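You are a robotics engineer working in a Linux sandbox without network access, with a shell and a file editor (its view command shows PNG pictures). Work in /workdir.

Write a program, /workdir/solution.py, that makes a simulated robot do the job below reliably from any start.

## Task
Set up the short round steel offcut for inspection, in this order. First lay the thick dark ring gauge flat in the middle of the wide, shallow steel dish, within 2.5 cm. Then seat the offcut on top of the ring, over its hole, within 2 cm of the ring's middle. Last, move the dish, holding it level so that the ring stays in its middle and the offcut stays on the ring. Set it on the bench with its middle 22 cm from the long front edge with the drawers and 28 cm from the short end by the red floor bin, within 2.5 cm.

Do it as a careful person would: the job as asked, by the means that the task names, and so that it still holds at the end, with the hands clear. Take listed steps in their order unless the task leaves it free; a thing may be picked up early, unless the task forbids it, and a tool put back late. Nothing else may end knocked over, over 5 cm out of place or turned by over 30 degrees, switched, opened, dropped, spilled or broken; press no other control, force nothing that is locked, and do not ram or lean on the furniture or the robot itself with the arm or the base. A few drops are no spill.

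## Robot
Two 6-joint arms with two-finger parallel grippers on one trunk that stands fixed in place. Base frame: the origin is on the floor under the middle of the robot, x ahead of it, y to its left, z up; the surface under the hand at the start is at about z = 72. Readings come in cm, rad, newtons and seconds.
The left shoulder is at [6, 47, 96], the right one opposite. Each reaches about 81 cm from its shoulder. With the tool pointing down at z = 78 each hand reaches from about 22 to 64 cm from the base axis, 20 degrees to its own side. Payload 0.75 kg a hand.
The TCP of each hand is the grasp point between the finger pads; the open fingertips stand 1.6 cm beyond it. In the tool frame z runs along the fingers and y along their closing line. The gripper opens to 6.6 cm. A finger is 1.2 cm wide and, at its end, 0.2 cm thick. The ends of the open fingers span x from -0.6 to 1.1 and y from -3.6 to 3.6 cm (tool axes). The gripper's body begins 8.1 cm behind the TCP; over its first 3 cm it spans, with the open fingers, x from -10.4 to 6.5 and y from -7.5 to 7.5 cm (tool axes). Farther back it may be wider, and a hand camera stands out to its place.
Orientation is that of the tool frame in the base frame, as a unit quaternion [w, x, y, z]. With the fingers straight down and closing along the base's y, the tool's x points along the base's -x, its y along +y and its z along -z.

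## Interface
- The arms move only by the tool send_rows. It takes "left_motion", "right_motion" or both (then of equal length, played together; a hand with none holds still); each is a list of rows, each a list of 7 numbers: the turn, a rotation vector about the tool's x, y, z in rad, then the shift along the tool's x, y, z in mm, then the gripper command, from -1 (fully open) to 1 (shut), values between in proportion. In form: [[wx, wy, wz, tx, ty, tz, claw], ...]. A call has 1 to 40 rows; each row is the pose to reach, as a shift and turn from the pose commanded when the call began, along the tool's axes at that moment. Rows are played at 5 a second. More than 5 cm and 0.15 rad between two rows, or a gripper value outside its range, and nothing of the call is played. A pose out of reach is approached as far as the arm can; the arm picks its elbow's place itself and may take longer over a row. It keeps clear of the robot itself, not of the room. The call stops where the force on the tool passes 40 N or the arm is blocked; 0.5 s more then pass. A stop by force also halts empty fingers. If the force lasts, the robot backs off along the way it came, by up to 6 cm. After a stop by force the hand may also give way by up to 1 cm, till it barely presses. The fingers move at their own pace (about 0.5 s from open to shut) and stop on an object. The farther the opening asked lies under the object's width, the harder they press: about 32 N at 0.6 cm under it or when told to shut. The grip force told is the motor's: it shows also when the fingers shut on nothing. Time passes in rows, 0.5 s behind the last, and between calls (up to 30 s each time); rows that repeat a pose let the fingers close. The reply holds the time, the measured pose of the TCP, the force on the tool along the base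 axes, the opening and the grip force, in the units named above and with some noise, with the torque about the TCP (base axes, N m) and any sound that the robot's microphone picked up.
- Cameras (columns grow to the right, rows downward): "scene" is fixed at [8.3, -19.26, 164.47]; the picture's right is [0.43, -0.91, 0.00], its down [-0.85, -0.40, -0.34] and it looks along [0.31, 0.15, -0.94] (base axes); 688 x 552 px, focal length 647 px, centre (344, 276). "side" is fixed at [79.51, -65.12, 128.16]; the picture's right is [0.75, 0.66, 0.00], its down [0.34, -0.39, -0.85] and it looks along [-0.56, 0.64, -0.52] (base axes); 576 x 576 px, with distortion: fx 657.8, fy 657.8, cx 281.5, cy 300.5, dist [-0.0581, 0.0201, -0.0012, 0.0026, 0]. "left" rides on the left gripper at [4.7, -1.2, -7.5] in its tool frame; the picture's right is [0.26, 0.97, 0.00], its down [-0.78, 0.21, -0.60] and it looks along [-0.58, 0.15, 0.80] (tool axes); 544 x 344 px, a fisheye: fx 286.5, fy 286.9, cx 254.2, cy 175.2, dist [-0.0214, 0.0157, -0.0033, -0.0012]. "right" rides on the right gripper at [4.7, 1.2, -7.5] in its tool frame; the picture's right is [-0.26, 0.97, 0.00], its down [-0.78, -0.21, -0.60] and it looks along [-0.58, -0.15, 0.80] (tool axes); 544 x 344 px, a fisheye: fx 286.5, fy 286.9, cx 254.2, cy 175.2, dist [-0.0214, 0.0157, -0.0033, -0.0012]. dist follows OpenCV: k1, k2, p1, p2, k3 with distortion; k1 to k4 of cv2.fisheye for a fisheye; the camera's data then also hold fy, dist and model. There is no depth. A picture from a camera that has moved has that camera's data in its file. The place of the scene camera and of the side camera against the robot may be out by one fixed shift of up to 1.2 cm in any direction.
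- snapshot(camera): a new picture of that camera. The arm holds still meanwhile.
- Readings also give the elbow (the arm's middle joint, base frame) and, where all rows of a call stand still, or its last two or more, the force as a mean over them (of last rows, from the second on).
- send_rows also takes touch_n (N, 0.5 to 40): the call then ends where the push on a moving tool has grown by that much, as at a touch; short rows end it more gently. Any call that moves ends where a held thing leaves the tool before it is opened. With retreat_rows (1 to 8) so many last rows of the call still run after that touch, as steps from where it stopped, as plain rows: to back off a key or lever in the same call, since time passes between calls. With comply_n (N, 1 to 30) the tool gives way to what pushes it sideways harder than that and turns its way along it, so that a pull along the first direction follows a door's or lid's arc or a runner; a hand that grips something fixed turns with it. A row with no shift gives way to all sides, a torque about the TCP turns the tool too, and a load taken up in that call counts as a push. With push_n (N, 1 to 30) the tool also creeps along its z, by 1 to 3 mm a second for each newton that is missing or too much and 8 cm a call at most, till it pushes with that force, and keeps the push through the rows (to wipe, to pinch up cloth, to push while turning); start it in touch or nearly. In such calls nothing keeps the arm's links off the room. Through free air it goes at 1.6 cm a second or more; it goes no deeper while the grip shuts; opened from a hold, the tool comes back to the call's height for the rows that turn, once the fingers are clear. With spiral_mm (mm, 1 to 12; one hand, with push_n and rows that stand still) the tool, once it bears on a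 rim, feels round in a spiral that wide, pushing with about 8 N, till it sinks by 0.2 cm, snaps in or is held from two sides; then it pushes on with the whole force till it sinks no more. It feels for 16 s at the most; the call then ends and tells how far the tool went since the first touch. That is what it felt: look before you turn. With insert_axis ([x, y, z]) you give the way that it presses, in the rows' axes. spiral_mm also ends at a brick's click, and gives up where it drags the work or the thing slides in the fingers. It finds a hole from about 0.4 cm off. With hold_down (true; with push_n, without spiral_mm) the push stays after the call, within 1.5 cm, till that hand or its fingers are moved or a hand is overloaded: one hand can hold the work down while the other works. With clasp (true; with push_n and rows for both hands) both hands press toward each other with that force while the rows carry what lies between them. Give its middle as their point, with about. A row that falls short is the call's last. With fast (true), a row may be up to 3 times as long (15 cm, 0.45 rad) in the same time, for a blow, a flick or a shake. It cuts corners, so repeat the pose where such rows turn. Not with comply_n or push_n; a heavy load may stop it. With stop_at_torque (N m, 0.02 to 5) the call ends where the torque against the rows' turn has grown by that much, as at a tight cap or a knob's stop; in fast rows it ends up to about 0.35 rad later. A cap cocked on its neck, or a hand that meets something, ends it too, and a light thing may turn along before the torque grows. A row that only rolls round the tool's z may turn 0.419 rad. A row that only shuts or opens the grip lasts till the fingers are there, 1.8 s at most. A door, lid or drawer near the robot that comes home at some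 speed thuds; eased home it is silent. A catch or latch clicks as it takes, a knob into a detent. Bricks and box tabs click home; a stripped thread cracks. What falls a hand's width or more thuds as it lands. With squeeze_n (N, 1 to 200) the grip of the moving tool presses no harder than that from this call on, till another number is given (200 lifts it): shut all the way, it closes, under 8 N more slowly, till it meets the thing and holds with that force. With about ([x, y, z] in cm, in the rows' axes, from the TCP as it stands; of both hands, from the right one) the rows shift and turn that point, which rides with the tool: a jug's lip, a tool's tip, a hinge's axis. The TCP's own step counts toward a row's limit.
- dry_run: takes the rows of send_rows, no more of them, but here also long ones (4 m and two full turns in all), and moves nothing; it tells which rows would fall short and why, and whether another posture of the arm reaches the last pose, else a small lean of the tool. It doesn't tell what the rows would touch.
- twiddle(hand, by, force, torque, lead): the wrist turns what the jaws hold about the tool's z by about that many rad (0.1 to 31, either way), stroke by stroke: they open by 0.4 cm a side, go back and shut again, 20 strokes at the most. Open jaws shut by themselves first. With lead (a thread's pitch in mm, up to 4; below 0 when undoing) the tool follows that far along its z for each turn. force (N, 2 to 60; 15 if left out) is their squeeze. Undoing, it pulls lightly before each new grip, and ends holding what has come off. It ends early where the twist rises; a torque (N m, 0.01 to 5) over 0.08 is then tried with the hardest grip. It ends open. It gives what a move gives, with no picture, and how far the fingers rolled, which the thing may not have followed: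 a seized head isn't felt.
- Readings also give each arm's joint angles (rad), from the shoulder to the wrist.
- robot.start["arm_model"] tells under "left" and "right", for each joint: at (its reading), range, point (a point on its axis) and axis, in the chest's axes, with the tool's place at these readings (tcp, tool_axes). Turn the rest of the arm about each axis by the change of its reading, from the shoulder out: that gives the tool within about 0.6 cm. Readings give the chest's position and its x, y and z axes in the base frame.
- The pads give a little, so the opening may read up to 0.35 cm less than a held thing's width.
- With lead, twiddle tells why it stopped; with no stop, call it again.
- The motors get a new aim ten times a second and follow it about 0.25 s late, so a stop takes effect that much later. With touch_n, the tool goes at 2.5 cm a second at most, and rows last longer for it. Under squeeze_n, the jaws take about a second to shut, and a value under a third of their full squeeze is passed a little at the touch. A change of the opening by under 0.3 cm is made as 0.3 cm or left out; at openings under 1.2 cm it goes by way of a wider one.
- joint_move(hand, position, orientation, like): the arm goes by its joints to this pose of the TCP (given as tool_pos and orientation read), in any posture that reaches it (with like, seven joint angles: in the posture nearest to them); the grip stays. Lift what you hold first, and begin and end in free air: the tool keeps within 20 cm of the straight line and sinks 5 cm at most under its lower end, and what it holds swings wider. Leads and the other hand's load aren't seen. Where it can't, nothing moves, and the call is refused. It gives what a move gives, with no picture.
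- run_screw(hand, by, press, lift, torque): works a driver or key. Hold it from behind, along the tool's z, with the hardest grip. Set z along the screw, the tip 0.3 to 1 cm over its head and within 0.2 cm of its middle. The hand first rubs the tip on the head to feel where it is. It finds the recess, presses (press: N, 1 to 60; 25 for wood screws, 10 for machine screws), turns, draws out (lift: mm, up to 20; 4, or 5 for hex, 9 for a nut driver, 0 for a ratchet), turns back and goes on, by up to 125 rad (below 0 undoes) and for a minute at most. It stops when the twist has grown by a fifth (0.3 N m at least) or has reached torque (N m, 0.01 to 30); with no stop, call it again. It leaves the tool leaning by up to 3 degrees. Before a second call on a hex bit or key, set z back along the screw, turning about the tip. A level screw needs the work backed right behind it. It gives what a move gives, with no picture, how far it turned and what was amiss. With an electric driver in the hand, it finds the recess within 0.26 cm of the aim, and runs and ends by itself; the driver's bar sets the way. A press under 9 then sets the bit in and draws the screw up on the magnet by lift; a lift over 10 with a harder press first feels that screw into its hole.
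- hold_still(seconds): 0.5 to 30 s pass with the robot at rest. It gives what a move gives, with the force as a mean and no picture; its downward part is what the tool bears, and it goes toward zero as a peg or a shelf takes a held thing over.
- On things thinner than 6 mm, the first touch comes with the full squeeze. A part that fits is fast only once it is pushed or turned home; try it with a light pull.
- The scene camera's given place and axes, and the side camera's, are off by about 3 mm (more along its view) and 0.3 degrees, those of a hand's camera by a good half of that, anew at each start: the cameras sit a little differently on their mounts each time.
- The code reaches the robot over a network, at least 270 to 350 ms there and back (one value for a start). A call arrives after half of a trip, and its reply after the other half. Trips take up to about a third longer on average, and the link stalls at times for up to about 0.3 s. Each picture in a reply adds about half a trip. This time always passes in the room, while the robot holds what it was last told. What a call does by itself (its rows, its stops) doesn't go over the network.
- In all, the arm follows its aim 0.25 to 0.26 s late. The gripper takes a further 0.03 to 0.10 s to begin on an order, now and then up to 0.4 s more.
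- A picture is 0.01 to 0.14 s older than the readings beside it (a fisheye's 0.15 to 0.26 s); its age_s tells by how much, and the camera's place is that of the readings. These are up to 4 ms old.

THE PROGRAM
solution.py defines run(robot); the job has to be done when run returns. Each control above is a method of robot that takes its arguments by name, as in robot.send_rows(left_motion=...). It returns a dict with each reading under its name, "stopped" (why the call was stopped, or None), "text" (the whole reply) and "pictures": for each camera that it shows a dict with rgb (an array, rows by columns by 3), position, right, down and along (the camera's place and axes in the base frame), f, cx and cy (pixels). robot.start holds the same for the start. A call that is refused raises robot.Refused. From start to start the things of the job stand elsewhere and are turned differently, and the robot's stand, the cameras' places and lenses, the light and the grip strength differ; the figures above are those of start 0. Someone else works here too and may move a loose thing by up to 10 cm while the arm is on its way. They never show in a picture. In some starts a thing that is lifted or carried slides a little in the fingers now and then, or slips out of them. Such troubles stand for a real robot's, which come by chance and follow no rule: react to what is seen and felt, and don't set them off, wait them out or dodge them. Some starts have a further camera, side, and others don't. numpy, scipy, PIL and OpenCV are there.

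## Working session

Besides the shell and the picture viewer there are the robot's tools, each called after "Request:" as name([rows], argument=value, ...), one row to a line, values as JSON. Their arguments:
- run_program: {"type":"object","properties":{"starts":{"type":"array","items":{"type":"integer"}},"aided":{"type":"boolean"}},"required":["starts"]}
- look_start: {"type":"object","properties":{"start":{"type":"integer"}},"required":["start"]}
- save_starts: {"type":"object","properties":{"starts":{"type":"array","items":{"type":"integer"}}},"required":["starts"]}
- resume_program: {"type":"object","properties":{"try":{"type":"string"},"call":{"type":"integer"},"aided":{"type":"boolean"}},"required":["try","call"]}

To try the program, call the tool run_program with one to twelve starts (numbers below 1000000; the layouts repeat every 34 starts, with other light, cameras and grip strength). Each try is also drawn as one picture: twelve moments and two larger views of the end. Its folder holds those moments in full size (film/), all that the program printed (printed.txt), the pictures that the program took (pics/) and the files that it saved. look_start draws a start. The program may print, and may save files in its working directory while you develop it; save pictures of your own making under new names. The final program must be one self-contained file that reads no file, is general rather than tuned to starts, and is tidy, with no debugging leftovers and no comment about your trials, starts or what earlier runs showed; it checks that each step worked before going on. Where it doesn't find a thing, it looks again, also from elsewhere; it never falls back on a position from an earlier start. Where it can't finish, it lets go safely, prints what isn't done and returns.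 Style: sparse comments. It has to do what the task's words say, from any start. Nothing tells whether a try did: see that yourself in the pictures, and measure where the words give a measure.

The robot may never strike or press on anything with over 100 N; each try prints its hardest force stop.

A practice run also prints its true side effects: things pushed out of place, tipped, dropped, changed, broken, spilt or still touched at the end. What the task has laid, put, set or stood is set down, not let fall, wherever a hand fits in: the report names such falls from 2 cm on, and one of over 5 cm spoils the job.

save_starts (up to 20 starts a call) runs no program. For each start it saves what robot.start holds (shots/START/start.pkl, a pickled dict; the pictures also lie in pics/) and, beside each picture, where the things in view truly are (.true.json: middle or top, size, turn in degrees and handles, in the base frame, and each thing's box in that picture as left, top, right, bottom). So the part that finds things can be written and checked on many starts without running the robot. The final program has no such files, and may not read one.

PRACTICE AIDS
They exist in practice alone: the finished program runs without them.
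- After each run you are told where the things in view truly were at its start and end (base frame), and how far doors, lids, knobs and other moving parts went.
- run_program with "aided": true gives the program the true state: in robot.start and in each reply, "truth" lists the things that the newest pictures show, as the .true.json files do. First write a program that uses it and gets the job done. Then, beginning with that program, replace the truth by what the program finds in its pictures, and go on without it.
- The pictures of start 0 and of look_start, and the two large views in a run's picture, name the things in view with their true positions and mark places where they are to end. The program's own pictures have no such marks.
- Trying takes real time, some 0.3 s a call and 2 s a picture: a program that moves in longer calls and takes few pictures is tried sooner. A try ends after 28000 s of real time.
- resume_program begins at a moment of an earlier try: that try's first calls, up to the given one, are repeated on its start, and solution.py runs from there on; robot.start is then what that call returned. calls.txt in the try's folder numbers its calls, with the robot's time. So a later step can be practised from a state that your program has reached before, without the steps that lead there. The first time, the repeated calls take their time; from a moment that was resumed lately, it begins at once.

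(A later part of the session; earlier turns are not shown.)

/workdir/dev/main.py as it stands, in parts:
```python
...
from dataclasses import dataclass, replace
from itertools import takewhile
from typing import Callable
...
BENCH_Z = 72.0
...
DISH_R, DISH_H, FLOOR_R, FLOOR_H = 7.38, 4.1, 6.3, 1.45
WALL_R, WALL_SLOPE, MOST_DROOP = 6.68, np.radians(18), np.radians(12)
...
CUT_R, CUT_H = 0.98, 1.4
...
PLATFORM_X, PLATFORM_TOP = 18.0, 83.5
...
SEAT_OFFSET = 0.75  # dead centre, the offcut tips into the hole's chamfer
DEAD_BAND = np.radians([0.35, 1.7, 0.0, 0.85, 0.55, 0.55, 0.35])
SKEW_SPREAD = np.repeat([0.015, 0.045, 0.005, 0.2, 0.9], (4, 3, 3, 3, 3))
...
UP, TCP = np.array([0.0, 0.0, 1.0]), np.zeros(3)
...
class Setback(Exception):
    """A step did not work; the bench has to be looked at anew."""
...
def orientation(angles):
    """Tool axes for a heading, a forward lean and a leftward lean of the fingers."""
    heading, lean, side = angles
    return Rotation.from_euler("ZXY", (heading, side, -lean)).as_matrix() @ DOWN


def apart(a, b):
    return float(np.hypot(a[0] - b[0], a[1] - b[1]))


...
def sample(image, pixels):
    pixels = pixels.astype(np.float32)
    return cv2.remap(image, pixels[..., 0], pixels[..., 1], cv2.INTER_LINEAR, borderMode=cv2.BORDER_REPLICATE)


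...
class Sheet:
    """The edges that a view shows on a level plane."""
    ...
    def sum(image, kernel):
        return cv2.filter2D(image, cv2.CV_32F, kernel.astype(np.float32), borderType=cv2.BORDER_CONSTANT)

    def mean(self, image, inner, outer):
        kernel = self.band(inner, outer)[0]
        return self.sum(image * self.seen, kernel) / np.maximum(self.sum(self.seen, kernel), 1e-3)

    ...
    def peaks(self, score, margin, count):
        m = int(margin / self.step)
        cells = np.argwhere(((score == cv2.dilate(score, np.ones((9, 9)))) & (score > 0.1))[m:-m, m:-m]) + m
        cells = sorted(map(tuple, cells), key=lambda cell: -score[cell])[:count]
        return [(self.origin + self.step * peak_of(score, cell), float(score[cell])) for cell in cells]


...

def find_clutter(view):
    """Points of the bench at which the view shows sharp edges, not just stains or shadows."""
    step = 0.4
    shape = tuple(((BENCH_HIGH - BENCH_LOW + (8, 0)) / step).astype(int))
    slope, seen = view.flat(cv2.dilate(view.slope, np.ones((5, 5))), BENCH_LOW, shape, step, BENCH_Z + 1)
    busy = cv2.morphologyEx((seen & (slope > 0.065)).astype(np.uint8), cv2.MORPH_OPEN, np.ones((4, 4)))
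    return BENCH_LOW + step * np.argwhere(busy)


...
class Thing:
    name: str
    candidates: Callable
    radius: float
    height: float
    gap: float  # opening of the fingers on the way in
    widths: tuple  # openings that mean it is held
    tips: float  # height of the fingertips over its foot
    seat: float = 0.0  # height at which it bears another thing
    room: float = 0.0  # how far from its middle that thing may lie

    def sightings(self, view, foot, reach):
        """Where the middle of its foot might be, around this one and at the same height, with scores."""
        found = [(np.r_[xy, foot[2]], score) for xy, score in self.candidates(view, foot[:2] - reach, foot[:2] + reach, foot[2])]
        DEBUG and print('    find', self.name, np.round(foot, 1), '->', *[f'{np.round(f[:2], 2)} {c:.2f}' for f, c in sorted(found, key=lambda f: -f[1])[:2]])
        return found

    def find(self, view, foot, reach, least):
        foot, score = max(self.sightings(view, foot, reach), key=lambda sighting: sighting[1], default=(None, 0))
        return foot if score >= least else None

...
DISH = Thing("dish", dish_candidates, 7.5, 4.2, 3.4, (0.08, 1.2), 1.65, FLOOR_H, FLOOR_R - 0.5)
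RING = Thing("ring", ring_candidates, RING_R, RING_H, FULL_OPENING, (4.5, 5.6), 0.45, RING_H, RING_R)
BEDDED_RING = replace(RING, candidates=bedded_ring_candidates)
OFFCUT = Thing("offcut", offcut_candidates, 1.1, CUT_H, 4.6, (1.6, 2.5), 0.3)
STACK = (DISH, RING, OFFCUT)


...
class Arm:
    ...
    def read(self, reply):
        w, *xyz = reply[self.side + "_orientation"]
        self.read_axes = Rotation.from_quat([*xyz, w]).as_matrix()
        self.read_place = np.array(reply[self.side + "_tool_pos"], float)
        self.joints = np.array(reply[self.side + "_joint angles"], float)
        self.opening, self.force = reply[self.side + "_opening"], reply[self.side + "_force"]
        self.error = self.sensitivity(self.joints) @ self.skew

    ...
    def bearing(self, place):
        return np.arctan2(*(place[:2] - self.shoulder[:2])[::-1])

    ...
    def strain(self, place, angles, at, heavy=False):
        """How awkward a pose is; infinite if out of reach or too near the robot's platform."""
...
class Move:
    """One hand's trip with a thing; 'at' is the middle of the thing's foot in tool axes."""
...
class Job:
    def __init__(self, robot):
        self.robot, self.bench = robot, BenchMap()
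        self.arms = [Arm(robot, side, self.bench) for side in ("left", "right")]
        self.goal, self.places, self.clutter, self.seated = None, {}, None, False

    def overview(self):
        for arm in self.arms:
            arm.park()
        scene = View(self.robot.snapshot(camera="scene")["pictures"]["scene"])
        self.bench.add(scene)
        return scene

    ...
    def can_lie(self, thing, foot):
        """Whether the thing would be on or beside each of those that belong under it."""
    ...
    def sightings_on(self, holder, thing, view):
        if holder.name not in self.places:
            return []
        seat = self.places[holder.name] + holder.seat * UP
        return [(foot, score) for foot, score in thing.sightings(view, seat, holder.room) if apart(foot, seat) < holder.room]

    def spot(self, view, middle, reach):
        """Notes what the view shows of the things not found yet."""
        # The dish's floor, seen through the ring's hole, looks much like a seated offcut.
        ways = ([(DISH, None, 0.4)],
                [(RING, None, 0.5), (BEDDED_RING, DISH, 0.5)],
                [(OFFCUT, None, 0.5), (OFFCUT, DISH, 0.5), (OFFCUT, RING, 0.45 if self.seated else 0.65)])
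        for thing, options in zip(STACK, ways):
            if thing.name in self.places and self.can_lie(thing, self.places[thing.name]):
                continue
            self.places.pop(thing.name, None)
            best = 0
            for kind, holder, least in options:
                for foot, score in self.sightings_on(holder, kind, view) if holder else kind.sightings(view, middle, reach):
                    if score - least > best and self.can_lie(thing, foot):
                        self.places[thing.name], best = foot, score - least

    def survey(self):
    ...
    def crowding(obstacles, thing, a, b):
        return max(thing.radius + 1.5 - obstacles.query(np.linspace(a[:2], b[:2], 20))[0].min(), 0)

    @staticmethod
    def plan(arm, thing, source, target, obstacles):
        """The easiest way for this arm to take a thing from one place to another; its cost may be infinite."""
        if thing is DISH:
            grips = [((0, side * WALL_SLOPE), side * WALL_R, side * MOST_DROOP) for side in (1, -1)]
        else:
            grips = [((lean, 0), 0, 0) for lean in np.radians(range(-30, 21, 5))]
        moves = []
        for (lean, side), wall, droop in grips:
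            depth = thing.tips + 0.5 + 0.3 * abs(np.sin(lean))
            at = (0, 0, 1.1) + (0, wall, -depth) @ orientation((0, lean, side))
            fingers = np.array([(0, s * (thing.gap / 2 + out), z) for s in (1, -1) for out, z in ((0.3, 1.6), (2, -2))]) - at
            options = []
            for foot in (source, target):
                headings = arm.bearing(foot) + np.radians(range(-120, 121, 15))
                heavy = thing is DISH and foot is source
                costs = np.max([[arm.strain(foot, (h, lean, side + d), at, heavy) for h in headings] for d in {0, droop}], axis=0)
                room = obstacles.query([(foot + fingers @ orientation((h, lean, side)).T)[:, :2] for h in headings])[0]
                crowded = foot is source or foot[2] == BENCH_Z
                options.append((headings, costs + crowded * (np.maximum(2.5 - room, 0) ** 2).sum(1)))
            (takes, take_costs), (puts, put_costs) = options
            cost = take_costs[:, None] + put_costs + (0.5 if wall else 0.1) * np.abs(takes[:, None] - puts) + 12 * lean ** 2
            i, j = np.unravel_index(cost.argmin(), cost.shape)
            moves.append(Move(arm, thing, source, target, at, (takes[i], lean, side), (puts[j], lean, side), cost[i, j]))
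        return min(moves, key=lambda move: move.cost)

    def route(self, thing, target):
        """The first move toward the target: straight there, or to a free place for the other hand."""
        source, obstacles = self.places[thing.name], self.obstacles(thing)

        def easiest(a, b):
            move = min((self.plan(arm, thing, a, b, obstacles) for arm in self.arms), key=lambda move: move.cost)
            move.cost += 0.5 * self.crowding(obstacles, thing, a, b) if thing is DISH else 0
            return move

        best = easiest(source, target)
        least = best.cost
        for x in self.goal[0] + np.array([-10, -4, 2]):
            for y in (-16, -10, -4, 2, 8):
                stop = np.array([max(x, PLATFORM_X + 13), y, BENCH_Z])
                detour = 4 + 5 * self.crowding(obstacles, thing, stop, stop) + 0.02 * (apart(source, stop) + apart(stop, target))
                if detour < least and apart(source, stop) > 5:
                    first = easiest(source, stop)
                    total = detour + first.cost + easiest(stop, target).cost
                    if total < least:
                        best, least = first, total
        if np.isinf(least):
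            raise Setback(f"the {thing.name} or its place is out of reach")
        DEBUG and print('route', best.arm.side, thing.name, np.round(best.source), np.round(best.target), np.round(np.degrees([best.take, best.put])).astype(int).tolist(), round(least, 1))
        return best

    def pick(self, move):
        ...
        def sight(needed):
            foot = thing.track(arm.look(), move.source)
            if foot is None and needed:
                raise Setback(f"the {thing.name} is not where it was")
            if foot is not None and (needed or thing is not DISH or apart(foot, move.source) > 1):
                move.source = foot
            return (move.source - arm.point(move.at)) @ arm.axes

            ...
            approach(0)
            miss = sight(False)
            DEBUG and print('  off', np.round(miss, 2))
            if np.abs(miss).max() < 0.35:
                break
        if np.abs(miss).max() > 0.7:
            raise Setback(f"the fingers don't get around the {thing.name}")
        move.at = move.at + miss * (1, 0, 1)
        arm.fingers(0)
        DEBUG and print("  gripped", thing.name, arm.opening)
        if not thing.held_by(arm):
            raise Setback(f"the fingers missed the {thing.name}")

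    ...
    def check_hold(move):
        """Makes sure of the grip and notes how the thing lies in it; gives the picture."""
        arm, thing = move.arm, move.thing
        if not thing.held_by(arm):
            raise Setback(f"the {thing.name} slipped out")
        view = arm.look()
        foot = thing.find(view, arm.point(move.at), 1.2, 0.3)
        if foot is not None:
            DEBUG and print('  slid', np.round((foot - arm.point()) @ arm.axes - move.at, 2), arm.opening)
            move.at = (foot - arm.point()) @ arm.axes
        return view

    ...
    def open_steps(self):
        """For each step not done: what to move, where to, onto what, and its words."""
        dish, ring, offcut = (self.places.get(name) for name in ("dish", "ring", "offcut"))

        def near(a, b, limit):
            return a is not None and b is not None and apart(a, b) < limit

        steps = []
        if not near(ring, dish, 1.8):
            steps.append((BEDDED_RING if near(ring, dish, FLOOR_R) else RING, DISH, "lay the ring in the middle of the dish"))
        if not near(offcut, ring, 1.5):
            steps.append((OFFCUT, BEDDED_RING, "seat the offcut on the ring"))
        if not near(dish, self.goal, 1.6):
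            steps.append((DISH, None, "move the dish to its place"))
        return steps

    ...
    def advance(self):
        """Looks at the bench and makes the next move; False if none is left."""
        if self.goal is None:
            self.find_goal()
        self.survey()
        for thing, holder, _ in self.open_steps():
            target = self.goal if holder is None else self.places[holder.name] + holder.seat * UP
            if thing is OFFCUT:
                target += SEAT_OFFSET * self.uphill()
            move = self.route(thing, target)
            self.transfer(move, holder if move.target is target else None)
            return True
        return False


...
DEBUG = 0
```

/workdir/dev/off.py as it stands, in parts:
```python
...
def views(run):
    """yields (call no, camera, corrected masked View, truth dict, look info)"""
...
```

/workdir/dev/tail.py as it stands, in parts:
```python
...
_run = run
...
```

Request:
run_program(starts=[100,107])

```text
start 100: the program ran to its end; ended at 230 s after 110 calls; force stops 0; side effects: none; picture: runs/023_start100/film.png
truly, at the start (base frame, cm): thread ring gauge middle [45.6, -10.4, 73.2], turned -29.0 degrees; steel parts dish middle [29.9, -24.3, 74.1], turned -99.0 degrees; steel offcut middle [37.2, -3.1, 72.7], turned 153.0 degrees; outfeed switch middle [66.6, -39.0, 79.7], turned to 0.0 degrees (shut 0.0, open 60.0); infeed switch middle [66.6, -32.0, 79.7], turned to 0.0 degrees (shut 0.0, open 60.0); green start button middle [66.6, -46.0, 79.1], slid to -0.0 (shut 0.0, open 0.4); black stop button middle [66.6, -52.5, 79.1], slid to -0.0 (shut 0.0, open 0.4); blue reset button middle [66.6, -59.0, 79.1], slid to -0.0 (shut 0.0, open 0.4); work lamp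 switch middle [76.5, -39.0, 79.7], turned to 60.0 degrees (shut 0.0, open 60.0); coolant pump switch middle [76.5, -32.0, 79.7], turned to 60.0 degrees (shut 0.0, open 60.0); white jog dies button middle [76.5, -46.0, 79.1], slid to -0.0 (shut 0.0, open 0.4); grey jog pusher button middle [76.5, -52.5, 79.1], slid to -0.0 (shut 0.0, open 0.4); bolt middle [54.0, -1.0, 72.9], turned 180.0 degrees; yellow zero button middle [76.5, -59.0, 79.1], slid to -0.0 (shut 0.0, open 0.4); bronze drive nut middle [71.0, -15.0, 74.0], turned 180.0 degrees; left bench drawer middle [37.5, -15.0, 60.3], slid to 0.0 (shut 0.0, open 38.0)
truly, at the end (base frame, cm): thread ring gauge middle [41.9, 7.0, 74.6], turned -42.0 degrees; steel parts dish middle [41.4, 6.8, 74.1], turned -114.0 degrees; steel offcut middle [41.9, 6.5, 76.5], turned 127.0 degrees; steel bench top top [54.0, -65.0, 72.0], turned 180.0 degrees; red emergency stop middle [68.0, -66.3, 80.9], slid to 0.0 (shut 0.0, open 0.6)
truly, parts that move: outfeed switch turns from 0 (shut) to 60 (open) degrees: 0 at the start, 0 to 0 on the way, 0 at the end; infeed switch turns from 0 (shut) to 60 (open) degrees: 0 at the start, 0 to 0 on the way, 0 at the end; green start button slides from 0 (shut) to 4 (open) mm: -0 at the start, -0 to -0 on the way, -0 at the end; black stop button slides from 0 (shut) to 4 (open) mm: -0 at the start, -0 to -0 on the way, -0 at the end; blue reset button slides from 0 (shut) to 4 (open) mm: -0 at the start, -0 to -0 on the way, -0 at the end; work lamp switch turns from 0 (shut) to 60 (open) degrees: 60 at the start, 60 to 60 on the way, 60 at the end; coolant pump switch turns from 0 (shut) to 60 (open) degrees: 60 at the start, 60 to 60 on the way, 60 at the end; white jog dies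 button slides from 0 (shut) to 4 (open) mm: -0 at the start, -0 to -0 on the way, -0 at the end
Done.

start 107: the program ran to its end; ended at 221 s after 106 calls; force stops 0; side effects: none; picture: runs/023_start107/film.png
truly, at the start (base frame, cm): thread ring gauge middle [48.6, -32.6, 73.2], turned 108.0 degrees; steel parts dish middle [44.9, -47.5, 74.1], turned 147.0 degrees; steel offcut middle [25.6, -35.9, 72.7], turned 52.0 degrees; steel bench top top [54.0, -65.0, 72.0], turned -180.0 degrees; left bench drawer middle [37.5, -15.0, 60.3], slid to 0.0 (shut 0.0, open 38.0); bolt middle [54.0, -25.4, 72.9], turned 180.0 degrees; outfeed switch middle [66.6, -39.0, 79.7], turned to 0.0 degrees (shut 0.0, open 60.0); infeed switch middle [66.6, -32.0, 79.7], turned to 0.0 degrees (shut 0.0, open 60.0); green start button middle [66.6, -46.0, 79.1], slid to -0.0 (shut 0.0, open 0.4)
truly, at the end (base frame, cm): thread ring gauge middle [41.6, 6.5, 74.6], turned 86.0 degrees; steel parts dish middle [41.4, 6.5, 74.1], turned 144.0 degrees; steel offcut middle [41.5, 6.0, 76.5], turned 52.0 degrees; steel bench top top [54.0, -65.0, 72.0], turned -180.0 degrees; blue reset button middle [66.6, -59.0, 79.1], slid to -0.0 (shut 0.0, open 0.4); black stop button middle [66.6, -52.5, 79.1], slid to -0.0 (shut 0.0, open 0.4); red emergency stop middle [68.0, -66.3, 80.9], slid to 0.0 (shut 0.0, open 0.6); green start button middle [66.6, -46.0, 79.1], slid to -0.0 (shut 0.0, open 0.4); outfeed switch middle [66.6, -39.0, 79.7], turned to 0.0 degrees (shut 0.0, open 60.0); yellow zero button middle [76.5, -59.0, 79.1], slid to -0.0 (shut 0.0, open 0.4)
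truly, parts that move: left bench drawer slides from 0 (shut) to 380 (open) mm: 0 at the start, 0 to 0 on the way, 0 at the end; outfeed switch turns from 0 (shut) to 60 (open) degrees: 0 at the start, 0 to 0 on the way, 0 at the end; infeed switch turns from 0 (shut) to 60 (open) degrees: 0 at the start, 0 to 0 on the way, 0 at the end; green start button slides from 0 (shut) to 4 (open) mm: -0 at the start, -0 to -0 on the way, -0 at the end; blue reset button slides from 0 (shut) to 4 (open) mm: -0 at the start, -0 to -0 on the way, -0 at the end; red emergency stop slides from 0 (shut) to 6 (open) mm: 0 at the start, 0 to 0 on the way, 0 at the end; black stop button slides from 0 (shut) to 4 (open) mm: -0 at the start, -0 to -0 on the way, -0 at the end; yellow zero button slides from 0 (shut) to 4 (open) mm: -0 at the start, -0 to -0 on the way, -0 at the end
Done.
```

```bash
cd /workdir/dev; python3 - <<'EOF'
s=open('main.py').read()
def rep(a,b):
    global s
    assert s.count(a)==1,(s.count(a),a)
    s=s.replace(a,b)
rep("from itertools import takewhile","from functools import partial\nfrom itertools import takewhile")
rep("""def find_clutter(view):""",'''def lying_candidates(axis, view, low, high, foot):
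    """The offcut on its side with its axis at this heading, by its outline and the streaks of light along it."""
    pad, z = 3.0, foot + CUT_R
    sheet = Sheet(view, low - pad, high + pad, z, 0.08)
    rows, columns = np.indices(sheet.grey.shape, np.float32)
    way = np.exp(1j * axis)
    # Complex numbers in the offcut's own axes; 'shear' is how far a point seems to shift for each cm of height.
    shear = (complex(*sheet.origin - view.place[:2]) + sheet.step * (rows + 1j * columns)) / way / (view.place[2] - z)
    edges = sheet.edge * ((sheet.ux + 1j * sheet.uy) / way) ** 2
    layers = np.dstack([edges.real, edges.imag, sheet.seen]).astype(np.float32)

    def fit(marks):
        total, seen = 0, 0
        for point, tangent in marks:
            shift = point * way / sheet.step
            found = sample(layers, np.dstack([columns + shift.imag, rows + shift.real]))
            total -= ((found[..., 0] + 1j * found[..., 1]) * np.conj(tangent) / tangent).real
            seen += found[..., 2]
        return np.maximum(total, 0) / np.maximum(seen, 0.55 * len(marks))

    flank = CUT_R * (1j + shear.imag * shear) / np.hypot(1, shear.imag)
    bulge, along = np.sign(shear.real) * shear, np.linspace(-0.4, 0.4, 5) * CUT_H
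    sides = fit([(x + side * flank, 1) for x in along for side in (1, -1)])
    streaks = fit([(x + side * flank + 0.5 * shear, 1) for x in along[1:4] for side in (-0.5, -0.25, 0.25, 0.5)])
    ends = fit([(end * (CUT_H / 2 + CUT_R * (1j * np.sin(t) + np.cos(t) * bulge)), 1j * np.cos(t) - np.sin(t) * bulge)
                for t in np.linspace(-0.9, 0.9, 5) for end in (1, -1)])
    grey = np.clip(2.5 - 5 * sheet.mean(sheet.tint, -1, 0.8), 0, 1)
    return sheet.peaks((np.cbrt(sides * streaks * ends) * grey).astype(np.float32), pad, 3)


def find_clutter(view):''')
open('main.py','w').write(s)
EOF
cat > ly.py <<'EOF'
import sys,off,numpy as np,main as M,time
def best(v,foot,reach):
    r=[(c,round(np.degrees(a)),xy) for a in np.radians(range(0,180,15)) for xy,c in M.lying_candidates(a,v,foot[:2]-reach,foot[:2]+reach,foot[2])]
    return sorted(r,key=lambda x:-x[0])
if __name__=='__main__':
  for run in sys.argv[1:]:
    T={}; k=0
    for n,cam,v,t,info in off.views(run):
        T.update(t)
        if 'offcut' not in t or not 80<t['offcut']['tilt']<100: continue
        k+=1
        if k>14: break
        o=np.array(T['offcut']['centre']); d=np.array(T['dish']['centre'])
        dish=M.DISH.find(v,np.r_[d[:2],72],3,0.3); sh=dish[:2]-d[:2] if dish is not None else np.array([0,1.3])
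        foot=np.r_[o[:2]+sh,o[2]-1.0]; t0=time.time(); r=best(v,foot,6); 
        near=[x for x in r if M.apart(x[2],foot)<1.0][:2]; far=[x for x in r if M.apart(x[2],foot)>=1.0][:1]
        print(run,n,cam,'slope',round(M.apart(v.place,o)/(v.place[2]-o[2]),1),{k:v for k,v in t['offcut'].items() if k in('turn','yaw','turn_deg')},*[f'{c:.2f}@{a} {np.round(xy-foot[:2],1)}' for c,a,xy in near],'| far',*[f'{c:.2f}' for c,a,xy in far],round(time.time()-t0,1))
  print(t.get('offcut'))
EOF
python3 ly.py 018_start31 018_start1
```

```text
018_start31 97 right slope 1.5 {'yaw': -179.0} 0.55@75 [-0.9 -0. ] 0.42@90 [-0.8  0.2] | far 0.70 0.8
018_start31 102 right slope 1.9 {'yaw': 163.0} 0.41@45 [-0.8  0.3] 0.38@30 [0.1 0.6] | far 0.58 0.7
018_start31 105 right slope 1.2 {'yaw': -22.0} 0.58@75 [0.1 0.7] 0.43@60 [0.3 0.6] | far 0.50 0.7
018_start31 108 scene slope 0.1 {'yaw': -22.0} 0.60@75 [-0. -0.] 0.57@60 [-0.1 -0.1] | far 0.52 0.3
018_start31 110 right slope 0.2 {'yaw': -22.0} 0.80@75 [-0.   0.1] 0.70@60 [ 0.2 -0.1] | far 0.68 0.7
018_start31 111 right slope 0.2 {'yaw': -22.0} 0.80@75 [-0.   0.1] 0.75@60 [ 0.2 -0.1] | far 0.71 0.7
018_start31 113 right slope 1.0 {'yaw': -22.0} 0.68@75 [ 0.1 -0.3] 0.57@60 [ 0.  -0.2] | far 0.51 0.4
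018_start31 115 right slope 0.8 {'yaw': -22.0} | far 0.47 0.5
018_start31 117 right slope 0.6 {'yaw': -22.0} | far 0.44 0.5
018_start31 119 right slope 0.2 {'yaw': -22.0} | far 0.35 0.8
018_start31 121 right slope 0.6 {'yaw': -22.0} | far 0.53 0.5
018_start31 123 right slope 0.4 {'yaw': -22.0} | far 0.28 0.6
018_start31 125 right slope 1.0 {'yaw': -22.0} 0.41@90 [0.8 0.3] 0.35@60 [0.4 0.6] | far 0.53 0.3
018_start31 127 right slope 0.9 {'yaw': -22.0} | far 0.4
018_start1 98 right slope 1.4 {'yaw': 176.0} 0.45@135 [0.2 0.2] | far 0.61 0.7
018_start1 101 right slope 1.4 {'yaw': 24.0} | far 0.61 0.7
018_start1 104 right slope 1.0 {'yaw': 28.0} | far 0.44 0.7
018_start1 107 scene slope 0.3 {'yaw': 28.0} 0.65@120 [-0.1 -0.1] 0.52@105 [-0.1 -0.2] | far 0.48 0.3
018_start1 110 left slope 5.0 {'yaw': 28.0} | far 0.3
018_start1 111 left slope 5.0 {'yaw': 28.0} | far 0.3
018_start1 114 scene slope 0.3 {'yaw': 28.0} 0.66@120 [-0.1 -0.1] 0.53@105 [-0.1 -0.2] | far 0.46 0.3
018_start1 117 left slope 5.0 {'yaw': 28.0} | far 0.3
018_start1 118 left slope 5.0 {'yaw': 28.0} | far 0.3
018_start1 121 scene slope 0.3 {'yaw': 28.0} 0.65@120 [-0.2 -0.2] 0.52@105 [-0.1 -0.2] | far 0.47 0.3
018_start1 124 left slope 5.0 {'yaw': 28.0} | far 0.3
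018_start1 125 left slope 5.0 {'yaw': 28.0} | far 0.3
018_start1 128 scene slope 0.3 {'yaw': 28.0} 0.65@120 [-0.1 -0.1] 0.52@105 [-0.1 -0.2] | far 0.46 0.3
018_start1 131 left slope 5.0 {'yaw': 28.0} | far 0.3
{'name': 'steel offcut', 'centre': [28.4, -33.7, 74.5], 'size': [2.2, 2.2, 1.4], 'yaw': 28.0, 'tilt': 90, 'foot_top_z': [72.9, 76.1]}
```

```bash
cd /workdir/dev; python3 - <<'EOF'
s=open('main.py').read()
def rep(a,b):
    global s
    assert s.count(a)==1,(s.count(a),a)
    s=s.replace(a,b)
rep("""    room: float = 0.0  # how far from its middle that thing may lie
""","""    room: float = 0.0  # how far from its middle that thing may lie
    axis: float = None  # heading of its axis, if it lies on its side
""")
rep("""STACK = (DISH, RING, OFFCUT)
""","""LYING = [Thing("offcut", partial(lying_candidates, axis), 1.25, 2 * CUT_R, 3.1, (1.0, 2.5), 0.3, axis=axis)
         for axis in HEADING_STEP * np.arange(12)]
STACK = (DISH, RING, OFFCUT)
""")
rep("DEAD_BAND = ","HEADING_STEP, TIP_LEANS, TIP_RISE = np.radians(15), np.radians([-30, 20]), 0.5\nDEAD_BAND = ")
rep("""        if thing is DISH:
            grips = [((0, side * WALL_SLOPE), side * WALL_R, side * MOST_DROOP) for side in (1, -1)]
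        else:
            grips = [((lean, 0), 0, 0) for lean in np.radians(range(-30, 21, 5))]
        moves = []
        for (lean, side), wall, droop in grips:
            depth = thing.tips + 0.5 + 0.3 * abs(np.sin(lean))
            at = (0, 0, 1.1) + (0, wall, -depth) @ orientation((0, lean, side))
            fingers = np.array([(0, s * (thing.gap / 2 + out), z) for s in (1, -1) for out, z in ((0.3, 1.6), (2, -2))]) - at
            options = []
            for foot in (source, target):
                headings = arm.bearing(foot) + np.radians(range(-120, 121, 15))
                heavy = thing is DISH and foot is source
                costs = np.max([[arm.strain(foot, (h, lean, side + d), at, heavy) for h in headings] for d in {0, droop}], axis=0)
                room = obstacles.query([(foot + fingers @ orientation((h, lean, side)).T)[:, :2] for h in headings])[0]
                crowded = foot is source or foot[2] == BENCH_Z
                options.append((headings, costs + crowded * (np.maximum(2.5 - room, 0) ** 2).sum(1)))
            (takes, take_costs), (puts, put_costs) = options
            cost = take_costs[:, None] + put_costs + (0.5 if wall else 0.1) * np.abs(takes[:, None] - puts) + 12 * lean ** 2
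            i, j = np.unravel_index(cost.argmin(), cost.shape)
            moves.append(Move(arm, thing, source, target, at, (takes[i], lean, side), (puts[j], lean, side), cost[i, j]))
        return min(moves, key=lambda move: move.cost)
""","""        if thing is DISH:
            grips = [((0, 0), side) for side in (WALL_SLOPE, -WALL_SLOPE)]
        elif tipping:
            grips = [(TIP_LEANS, 0), (TIP_LEANS[::-1], 0)]
        else:
            grips = [((lean, lean), 0) for lean in np.radians(range(-30, 21, 5))]
        moves = []
        for leans, side in grips:
            wall, droop = np.sign(side) * WALL_R, np.sign(side) * MOST_DROOP
            depth = thing.tips + 0.5 + 0.3 * abs(np.sin(leans[0]))
            at = (0, 0, 1.1) + (0, wall, -depth) @ orientation((0, leans[0], side))
            fingers = np.array([(0, s * (thing.gap / 2 + out), z) for s in (1, -1) for out, z in ((0.3, 1.6), (2, -2))]) - at
            options = []
            for foot, lean, taking in zip((source, target), leans, (True, False)):
                headings = HEADING_STEP * (np.rint(arm.bearing(foot) / HEADING_STEP) + np.arange(-8, 9))
                if taking and thing.axis is not None:  # across its round side, or else by its faces
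                    headings = headings[np.abs(np.sin((headings - thing.axis) * (1 if tipping else 2))) < 0.1]
                heavy = thing is DISH and taking
                costs = np.max([[arm.strain(foot, (h, lean, side + d), at, heavy) for h in headings] for d in {0, droop}], axis=0)
                room = obstacles.query([(foot + fingers @ orientation((h, lean, side)).T)[:, :2] for h in headings])[0]
                crowded = taking or foot[2] < BENCH_Z + 1
                options.append((headings, costs + crowded * (np.maximum(2.5 - room, 0) ** 2).sum(1)))
            (takes, take_costs), (puts, put_costs) = options
            cost = take_costs[:, None] + put_costs + (0.5 if wall else 0.1) * np.abs(takes[:, None] - puts) + 12 * leans[0] ** 2
            i, j = np.unravel_index(cost.argmin(), cost.shape)
            moves.append(Move(arm, thing, source, target, at, (takes[i], leans[0], side), (puts[j], leans[1], side), cost[i, j]))
        return min(moves, key=lambda move: move.cost)

    def stops(self):
        \"\"\"Places on the bench that both hands may reach.\"\"\"
        return [np.array([max(self.goal[0] + dx, PLATFORM_X + 13), y, BENCH_Z]) for dx in (-10, -4, 2) for y in (-16, -10, -4, 2, 8)]

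    def right(self, thing):
        \"\"\"The move that tips the lying offcut onto its face on the open bench, or first takes it there.\"\"\"
        source, obstacles = self.places[thing.name], self.obstacles(thing)
        free = [stop for stop in self.stops() if obstacles.query(stop[:2])[0] > 8] or self.stops()
        moves = [self.plan(arm, thing, source, stop, obstacles) for arm in self.arms for stop in free]
        if source[2] == BENCH_Z and obstacles.query(source[:2])[0] > 5:
            tips = [self.plan(arm, thing, source, stop + TIP_RISE * UP, obstacles, True) for arm in self.arms for stop in free]
            moves = [move for move in tips if move.cost < 12] or moves
        best = min(moves, key=lambda move: move.cost + 0.02 * apart(source, move.target))
        if np.isinf(best.cost):
            raise Setback(f"the {thing.name} is out of reach")
        DEBUG and print('route', best.arm.side, 'lying', np.round(best.source), np.round(best.target, 1), np.round(np.degrees([best.take, best.put])).astype(int).tolist(), round(best.cost, 1))
        return best
""")
rep("def plan(arm, thing, source, target, obstacles):","def plan(arm, thing, source, target, obstacles, tipping=False):")
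rep("""        for x in self.goal[0] + np.array([-10, -4, 2]):
            for y in (-16, -10, -4, 2, 8):
                stop = np.array([max(x, PLATFORM_X + 13), y, BENCH_Z])
                detour = 4 + 5 * self.crowding(obstacles, thing, stop, stop) + 0.02 * (apart(source, stop) + apart(stop, target))
                if detour < least and apart(source, stop) > 5:
                    first = easiest(source, stop)
                    total = detour + first.cost + easiest(stop, target).cost
                    if total < least:
                        best, least = first, total
""","""        for stop in self.stops():
            detour = 4 + 5 * self.crowding(obstacles, thing, stop, stop) + 0.02 * (apart(source, stop) + apart(stop, target))
            if detour < least and apart(source, stop) > 5:
                first = easiest(source, stop)
                total = detour + first.cost + easiest(stop, target).cost
                if total < least:
                    best, least = first, total
""")
rep("""        foot = thing.find(view, arm.point(move.at), 1.2, 0.3)
""","""        foot = thing.find(view, arm.point(move.at), 1.2, 0.3) if thing.axis is None else None
""")
rep("""        self.goal, self.places, self.clutter, self.seated = None, {}, None, False
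""","""        self.goal, self.clutter, self.seated = None, None, False
        self.places, self.kinds, self.ghosts = {}, {}, []
""")
rep("""        ways = ([(DISH, None, 0.4)],
                [(RING, None, 0.5), (BEDDED_RING, DISH, 0.5)],
                [(OFFCUT, None, 0.5), (OFFCUT, DISH, 0.5), (OFFCUT, RING, 0.45 if self.seated else 0.65)])
        for thing, options in zip(STACK, ways):
            if thing.name in self.places and self.can_lie(thing, self.places[thing.name]):
                continue
            self.places.pop(thing.name, None)
            best = 0
            for kind, holder, least in options:
                for foot, score in self.sightings_on(holder, kind, view) if holder else kind.sightings(view, middle, reach):
                    if score - least > best and self.can_lie(thing, foot):
                        self.places[thing.name], best = foot, score - least
""","""        ways = [[(DISH, None, 0.4)],
                [(RING, None, 0.5), (BEDDED_RING, DISH, 0.5)],
                [(OFFCUT, None, 0.5), (OFFCUT, DISH, 0.5), (OFFCUT, RING, 0.45 if self.seated else 0.65)]]
        if view.fisheye and self.handled:
            ways.append([(kind, holder, 0.6) for kind in LYING for holder in (None, DISH)])
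        for options in ways:
            name, best = options[0][0].name, 0
            if name in self.places and self.can_lie(self.kinds[name], self.places[name]):
                continue
            self.places.pop(name, None)
            for kind, holder, least in options:
                for foot, score in self.sightings_on(holder, kind, view) if holder else kind.sightings(view, middle, reach):
                    ghost = not view.fisheye and any(other == name and apart(foot, place) < 1 for other, place in self.ghosts)
                    if score - least > best and self.can_lie(kind, foot) and not ghost:
                        self.places[name], self.kinds[name], best = foot, kind, score - least
""")
rep("self.goal, self.clutter, self.seated = None, None, False","self.goal, self.clutter, self.handled, self.seated = None, None, False, False")
rep("""            if foot is None and needed:
""","""            if foot is None and needed:
                self.ghosts.append((thing.name, move.source))
""")
rep("""        arm.fingers(0)
""","""        arm.fingers(0)
        self.handled |= thing.name == "offcut"
""")
rep("""        if not near(offcut, ring, 1.5):
            steps.append((OFFCUT, BEDDED_RING,""","""        if not near(offcut, ring, 1.5) or self.kinds["offcut"] is not OFFCUT:
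            steps.append((self.kinds.get("offcut"), BEDDED_RING,""")
rep("""            steps.append((BEDDED_RING if near(ring, dish, FLOOR_R) else RING, DISH,""","""            steps.append((self.kinds.get("ring"), DISH,""")
rep("""            move = self.route(thing, target)
""","""            move = self.route(thing, target) if thing.axis is None else self.right(thing)
""")
open('main.py','w').write(s)
EOF
cat > exp_d.py <<'EOF'

def experiment(R):
    import zlib
    seed = zlib.crc32(R.start['pictures']['scene']['rgb'].tobytes()); rnd = np.random.default_rng(seed)
    up, calls = Job.uphill, []
    def uphill(self):
        calls.append(1)
        if len(calls) > 1: return up(self)
        a = rnd.uniform(0, 6.28); print('mis-seat', round(np.degrees(a)))
        return np.array([np.cos(a), np.sin(a), 0]) * 2.95 / SEAT_OFFSET
    Job.uphill = uphill
    if TRUTH_FED:
        note, jobs, init = R.note, [], Job.__init__
        def note2(o):
            for t in o.get('truth', []):
                if t['name'].endswith('offcut'): R.cut = t
            return note(o)
        R.note = note2
        def init2(self, r): init(self, r); jobs.append(self)
        Job.__init__ = init2
        def cands(axis, view, low, high, foot):
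            t = R.cut; job = jobs[0]
            if t['tilt'] < 60 or abs(np.sin(axis - np.radians(t['yaw'] + 90))) > np.sin(np.radians(7.6)) or abs(t['centre'][2] - 1 - foot) > 0.6: return []
            if 'ring' in job.places: R.shift = job.places['ring'][:2] - R.T['gauge'][0][:2]
            xy = np.array(t['centre'][:2]) + R.shift
            return [(xy, 0.9)] if (xy > low).all() and (xy < high).all() else []
        LYING[:] = [replace(k, candidates=partial(cands, k.axis)) for k in LYING]
    adv = Job.advance
    def advance(self):
        if self.goal is None: self.overview(); self.goal = np.array([40.0, 9, 72])
        if len(calls) > 1: return False
        return adv(self)
    Job.advance = advance
    _run(R)
TRUTH_FED = True
EOF
cat main.py tail.py exp_d.py > ../solution.py; python3 -c "import main"
```

```text
(no output)
```

Request:
run_program(starts=[41,46,54,59], aided=true)

```text
start 41: the program ran to its end; ended at 174 s after 92 calls; force stops 0; side effects: none; picture: runs/024_start41/film.png
truly, at the start (base frame, cm): thread ring gauge middle [37.7, -13.9, 73.2], turned -179.0 degrees; steel parts dish middle [29.8, -31.5, 74.1], turned 163.0 degrees; steel offcut middle [30.2, -16.8, 72.7], turned -12.0 degrees; bolt middle [49.0, -9.8, 72.9], turned 180.0 degrees; bronze drive nut middle [65.0, -2.0, 74.0], turned -160.0 degrees; outfeed switch middle [61.6, -34.0, 79.7], turned to 0.0 degrees (shut 0.0, open 60.0); green start button middle [61.6, -41.0, 79.1], slid to -0.0 (shut 0.0, open 0.4); infeed switch middle [61.6, -27.0, 79.7], turned to 0.0 degrees (shut 0.0, open 60.0); bronze drive nut middle [66.0, 7.0, 74.0], turned -140.0 degrees; bronze drive nut middle [66.0, -10.0, 74.0], turned 180.0 degrees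; black stop button middle [61.6, -47.5, 79.1], slid to -0.0 (shut 0.0, open 0.4); blue reset button middle [61.6, -54.0, 79.1], slid to -0.0 (shut 0.0, open 0.4)
truly, at the end (base frame, cm): thread ring gauge middle [29.8, -31.2, 74.6], turned 171.0 degrees; steel parts dish middle [29.8, -31.5, 74.1], turned 163.0 degrees; steel offcut middle [29.9, -32.0, 76.5], turned -33.0 degrees; black stop button middle [61.6, -47.5, 79.1], slid to -0.0 (shut 0.0, open 0.4); green start button middle [61.6, -41.0, 79.1], slid to -0.0 (shut 0.0, open 0.4); outfeed switch middle [61.6, -34.0, 79.7], turned to 0.0 degrees (shut 0.0, open 60.0); grey jog pusher button middle [71.5, -47.5, 79.1], slid to -0.0 (shut 0.0, open 0.4); gauge jaw middle [73.0, -76.0, 76.1], slid to 0.0 (shut 0.0, open 10.0); white jog dies button middle [71.5, -41.0, 79.1], slid to -0.0 (shut 0.0, open 0.4)
truly, parts that move: outfeed switch turns from 0 (shut) to 60 (open) degrees: 0 at the start, 0 to 0 on the way, 0 at the end; green start button slides from 0 (shut) to 4 (open) mm: -0 at the start, -0 to -0 on the way, -0 at the end; infeed switch turns from 0 (shut) to 60 (open) degrees: 0 at the start, 0 to 0 on the way, 0 at the end; black stop button slides from 0 (shut) to 4 (open) mm: -0 at the start, -0 to -0 on the way, -0 at the end; blue reset button slides from 0 (shut) to 4 (open) mm: -0 at the start, -0 to -0 on the way, -0 at the end; red emergency stop slides from 0 (shut) to 6 (open) mm: 0 at the start, 0 to 0 on the way, 0 at the end; yellow zero button slides from 0 (shut) to 4 (open) mm: -0 at the start, -0 to -0 on the way, -0 at the end; grey jog pusher button slides from 0 (shut) to 4 (open) mm: -0 at the start, -0 to -0 on the way, -0 at the end
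mis-seat 208
Setback: the ring is not where it was.
Not done: move the dish to its place.
RESULT ring 0.3 offcut 0.8 tilt 0 goal 43.9 most dish tilt 0

start 46: the program ran to its end; ended at 158 s after 83 calls; force stops 0; side effects: none; picture: runs/024_start46/film.png
truly, at the start (base frame, cm): thread ring gauge middle [35.2, -30.2, 73.2], turned -90.0 degrees; steel parts dish middle [42.8, -44.7, 74.1], turned -61.0 degrees; steel offcut middle [40.2, -24.7, 72.7], turned 23.0 degrees; steel bench top top [49.0, -65.0, 72.0], turned -180.0 degrees; bolt middle [49.0, -22.2, 72.9], turned 180.0 degrees; outfeed switch middle [61.6, -39.0, 79.7], turned to 0.0 degrees (shut 0.0, open 60.0); infeed switch middle [61.6, -32.0, 79.7], turned to 0.0 degrees (shut 0.0, open 60.0); green start button middle [61.6, -46.0, 79.1], slid to -0.0 (shut 0.0, open 0.4); black stop button middle [61.6, -52.5, 79.1], slid to -0.0 (shut 0.0, open 0.4); bronze drive nut middle [65.0, -7.0, 74.0], turned -160.0 degrees; blue reset button middle [61.6, -59.0, 79.1], slid to -0.0 (shut 0.0, open 0.4); bronze drive nut middle [66.0, 2.0, 74.0], turned -140.0 degrees; bronze drive nut middle [66.0, -15.0, 74.0], turned 180.0 degrees
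truly, at the end (base frame, cm): thread ring gauge middle [43.1, -44.9, 74.6], turned -120.0 degrees; steel parts dish middle [42.8, -44.7, 74.1], turned -61.0 degrees; steel offcut middle [42.7, -45.7, 76.5], turned -9.0 degrees; steel bench top top [49.0, -65.0, 72.0], turned -180.0 degrees; blue reset button middle [61.6, -59.0, 79.1], slid to -0.0 (shut 0.0, open 0.4); red emergency stop middle [63.0, -66.3, 80.9], slid to 0.0 (shut 0.0, open 0.6); black stop button middle [61.6, -52.5, 79.1], slid to -0.0 (shut 0.0, open 0.4); green start button middle [61.6, -46.0, 79.1], slid to -0.0 (shut 0.0, open 0.4); outfeed switch middle [61.6, -39.0, 79.7], turned to 0.0 degrees (shut 0.0, open 60.0); yellow zero button middle [71.5, -59.0, 79.1], slid to -0.0 (shut 0.0, open 0.4); infeed switch middle [61.6, -32.0, 79.7], turned to 0.0 degrees (shut 0.0, open 60.0)
truly, parts that move: outfeed switch turns from 0 (shut) to 60 (open) degrees: 0 at the start, 0 to 0 on the way, 0 at the end; infeed switch turns from 0 (shut) to 60 (open) degrees: 0 at the start, 0 to 0 on the way, 0 at the end; green start button slides from 0 (shut) to 4 (open) mm: -0 at the start, -0 to -0 on the way, -0 at the end; black stop button slides from 0 (shut) to 4 (open) mm: -0 at the start, -0 to -0 on the way, -0 at the end; blue reset button slides from 0 (shut) to 4 (open) mm: -0 at the start, -0 to -0 on the way, -0 at the end; red emergency stop slides from 0 (shut) to 6 (open) mm: 0 at the start, 0 to 0 on the way, 0 at the end; yellow zero button slides from 0 (shut) to 4 (open) mm: -0 at the start, -0 to -0 on the way, -0 at the end; grey jog pusher button slides from 0 (shut) to 4 (open) mm: -0 at the start, -0 to -0 on the way, -0 at the end
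mis-seat 226
Setback: the ring is not where it was.
Not done: move the dish to its place.
RESULT ring 0.4 offcut 0.9 tilt 0 goal 52.1 most dish tilt 0

start 54: the program ran to its end; ended at 194 s after 103 calls; force stops 0; side effects: none; picture: runs/024_start54/film.png
truly, at the start (base frame, cm): thread ring gauge middle [30.2, -22.7, 73.2], turned 37.0 degrees; steel parts dish middle [43.5, -44.4, 74.1], turned -77.0 degrees; steel offcut middle [26.3, -37.7, 72.7], turned 158.0 degrees; steel bench top top [54.0, -60.0, 72.0], turned -180.0 degrees; left bench drawer middle [37.5, -10.0, 60.3], slid to 0.0 (shut 0.0, open 38.0); black stop button middle [66.6, -47.5, 79.1], slid to -0.0 (shut 0.0, open 0.4); green start button middle [66.6, -41.0, 79.1], slid to -0.0 (shut 0.0, open 0.4); blue reset button middle [66.6, -54.0, 79.1], slid to -0.0 (shut 0.0, open 0.4); outfeed switch middle [66.6, -34.0, 79.7], turned to 0.0 degrees (shut 0.0, open 60.0); bolt middle [54.0, -20.1, 72.9], turned 180.0 degrees; red emergency stop middle [68.0, -61.3, 80.9], slid to 0.0 (shut 0.0, open 0.6); infeed switch middle [66.6, -27.0, 79.7], turned to 0.0 degrees (shut 0.0, open 60.0); grey jog pusher button middle [76.5, -47.5, 79.1], slid to -0.0 (shut 0.0, open 0.4); white jog dies button middle [76.5, -41.0, 79.1], slid to -0.0 (shut 0.0, open 0.4); yellow zero button middle [76.5, -54.0, 79.1], slid to -0.0 (shut 0.0, open 0.4); work lamp switch middle [76.5, -34.0, 79.7], turned to 60.0 degrees (shut 0.0, open 60.0)
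truly, at the end (base frame, cm): thread ring gauge middle [43.8, -44.5, 74.6], turned -15.0 degrees; steel parts dish middle [43.5, -44.4, 74.1], turned -77.0 degrees; steel offcut middle [43.7, -45.1, 76.5], turned 158.0 degrees; steel bench top top [54.0, -60.0, 72.0], turned -180.0 degrees; red emergency stop middle [68.0, -61.3, 80.9], slid to 0.0 (shut 0.0, open 0.6); blue reset button middle [66.6, -54.0, 79.1], slid to -0.0 (shut 0.0, open 0.4); black stop button middle [66.6, -47.5, 79.1], slid to -0.0 (shut 0.0, open 0.4); green start button middle [66.6, -41.0, 79.1], slid to -0.0 (shut 0.0, open 0.4); outfeed switch middle [66.6, -34.0, 79.7], turned to 0.0 degrees (shut 0.0, open 60.0); yellow zero button middle [76.5, -54.0, 79.1], slid to -0.0 (shut 0.0, open 0.4)
truly, parts that move: left bench drawer slides from 0 (shut) to 380 (open) mm: 0 at the start, 0 to 0 on the way, 0 at the end; black stop button slides from 0 (shut) to 4 (open) mm: -0 at the start, -0 to -0 on the way, -0 at the end; green start button slides from 0 (shut) to 4 (open) mm: -0 at the start, -0 to -0 on the way, -0 at the end; blue reset button slides from 0 (shut) to 4 (open) mm: -0 at the start, -0 to -0 on the way, -0 at the end; outfeed switch turns from 0 (shut) to 60 (open) degrees: 0 at the start, 0 to 0 on the way, 0 at the end; red emergency stop slides from 0 (shut) to 6 (open) mm: 0 at the start, 0 to 0 on the way, 0 at the end; infeed switch turns from 0 (shut) to 60 (open) degrees: 0 at the start, 0 to 0 on the way, 0 at the end; grey jog pusher button slides from 0 (shut) to 4 (open) mm: -0 at the start, -0 to -0 on the way, -0 at the end
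Setback: the ring is not where it was.
mis-seat 184
Setback: the ring is not where it was.
Not done: move the dish to its place.
RESULT ring 0.3 offcut 0.6 tilt 0 goal 56.5 most dish tilt 0

start 59: the program ran to its end; ended at 301 s after 161 calls; force stops 0; side effects: none; picture: runs/024_start59/film.png
truly, at the start (base frame, cm): thread ring gauge middle [41.8, -13.0, 73.2], turned -109.0 degrees; steel parts dish middle [29.8, -41.9, 74.1], turned 141.0 degrees; steel offcut middle [31.2, -10.5, 72.7], turned 153.0 degrees; steel bench top top [54.0, -55.0, 72.0], turned -180.0 degrees; bolt middle [54.0, -11.7, 72.9], turned 180.0 degrees; green start button middle [66.6, -36.0, 79.1], slid to -0.0 (shut 0.0, open 0.4); outfeed switch middle [66.6, -29.0, 79.7], turned to 0.0 degrees (shut 0.0, open 60.0); black stop button middle [66.6, -42.5, 79.1], slid to -0.0 (shut 0.0, open 0.4); left bench drawer middle [37.5, -5.0, 60.3], slid to 0.0 (shut 0.0, open 38.0)
truly, at the end (base frame, cm): thread ring gauge middle [29.6, -41.7, 74.6], turned -139.0 degrees; steel parts dish middle [29.8, -41.9, 74.1], turned 141.0 degrees; steel offcut middle [29.6, -42.3, 76.5], turned 5.0 degrees; steel bench top top [54.0, -55.0, 72.0], turned -180.0 degrees; red emergency stop middle [68.0, -56.3, 80.9], slid to 0.0 (shut 0.0, open 0.6); blue reset button middle [66.6, -49.0, 79.1], slid to -0.0 (shut 0.0, open 0.4); black stop button middle [66.6, -42.5, 79.1], slid to -0.0 (shut 0.0, open 0.4); green start button middle [66.6, -36.0, 79.1], slid to -0.0 (shut 0.0, open 0.4)
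truly, parts that move: green start button slides from 0 (shut) to 4 (open) mm: -0 at the start, -0 to -0 on the way, -0 at the end; outfeed switch turns from 0 (shut) to 60 (open) degrees: 0 at the start, 0 to 0 on the way, 0 at the end; black stop button slides from 0 (shut) to 4 (open) mm: -0 at the start, -0 to -0 on the way, -0 at the end; left bench drawer slides from 0 (shut) to 380 (open) mm: 0 at the start, 0 to 0 on the way, 0 at the end; red emergency stop slides from 0 (shut) to 6 (open) mm: 0 at the start, 0 to 0 on the way, 0 at the end; blue reset button slides from 0 (shut) to 4 (open) mm: -0 at the start, -0 to -0 on the way, -0 at the end; infeed switch turns from 0 (shut) to 60 (open) degrees: 0 at the start, 0 to 0 on the way, 0 at the end; coolant pump switch turns from 0 (shut) to 60 (open) degrees: 60 at the start, 60 to 60 on the way, 60 at the end
Setback: the ring is not where it was.
mis-seat 267
Not done: move the dish to its place.
RESULT ring 0.3 offcut 0.6 tilt 0 goal 60.0 most dish tilt 0
```

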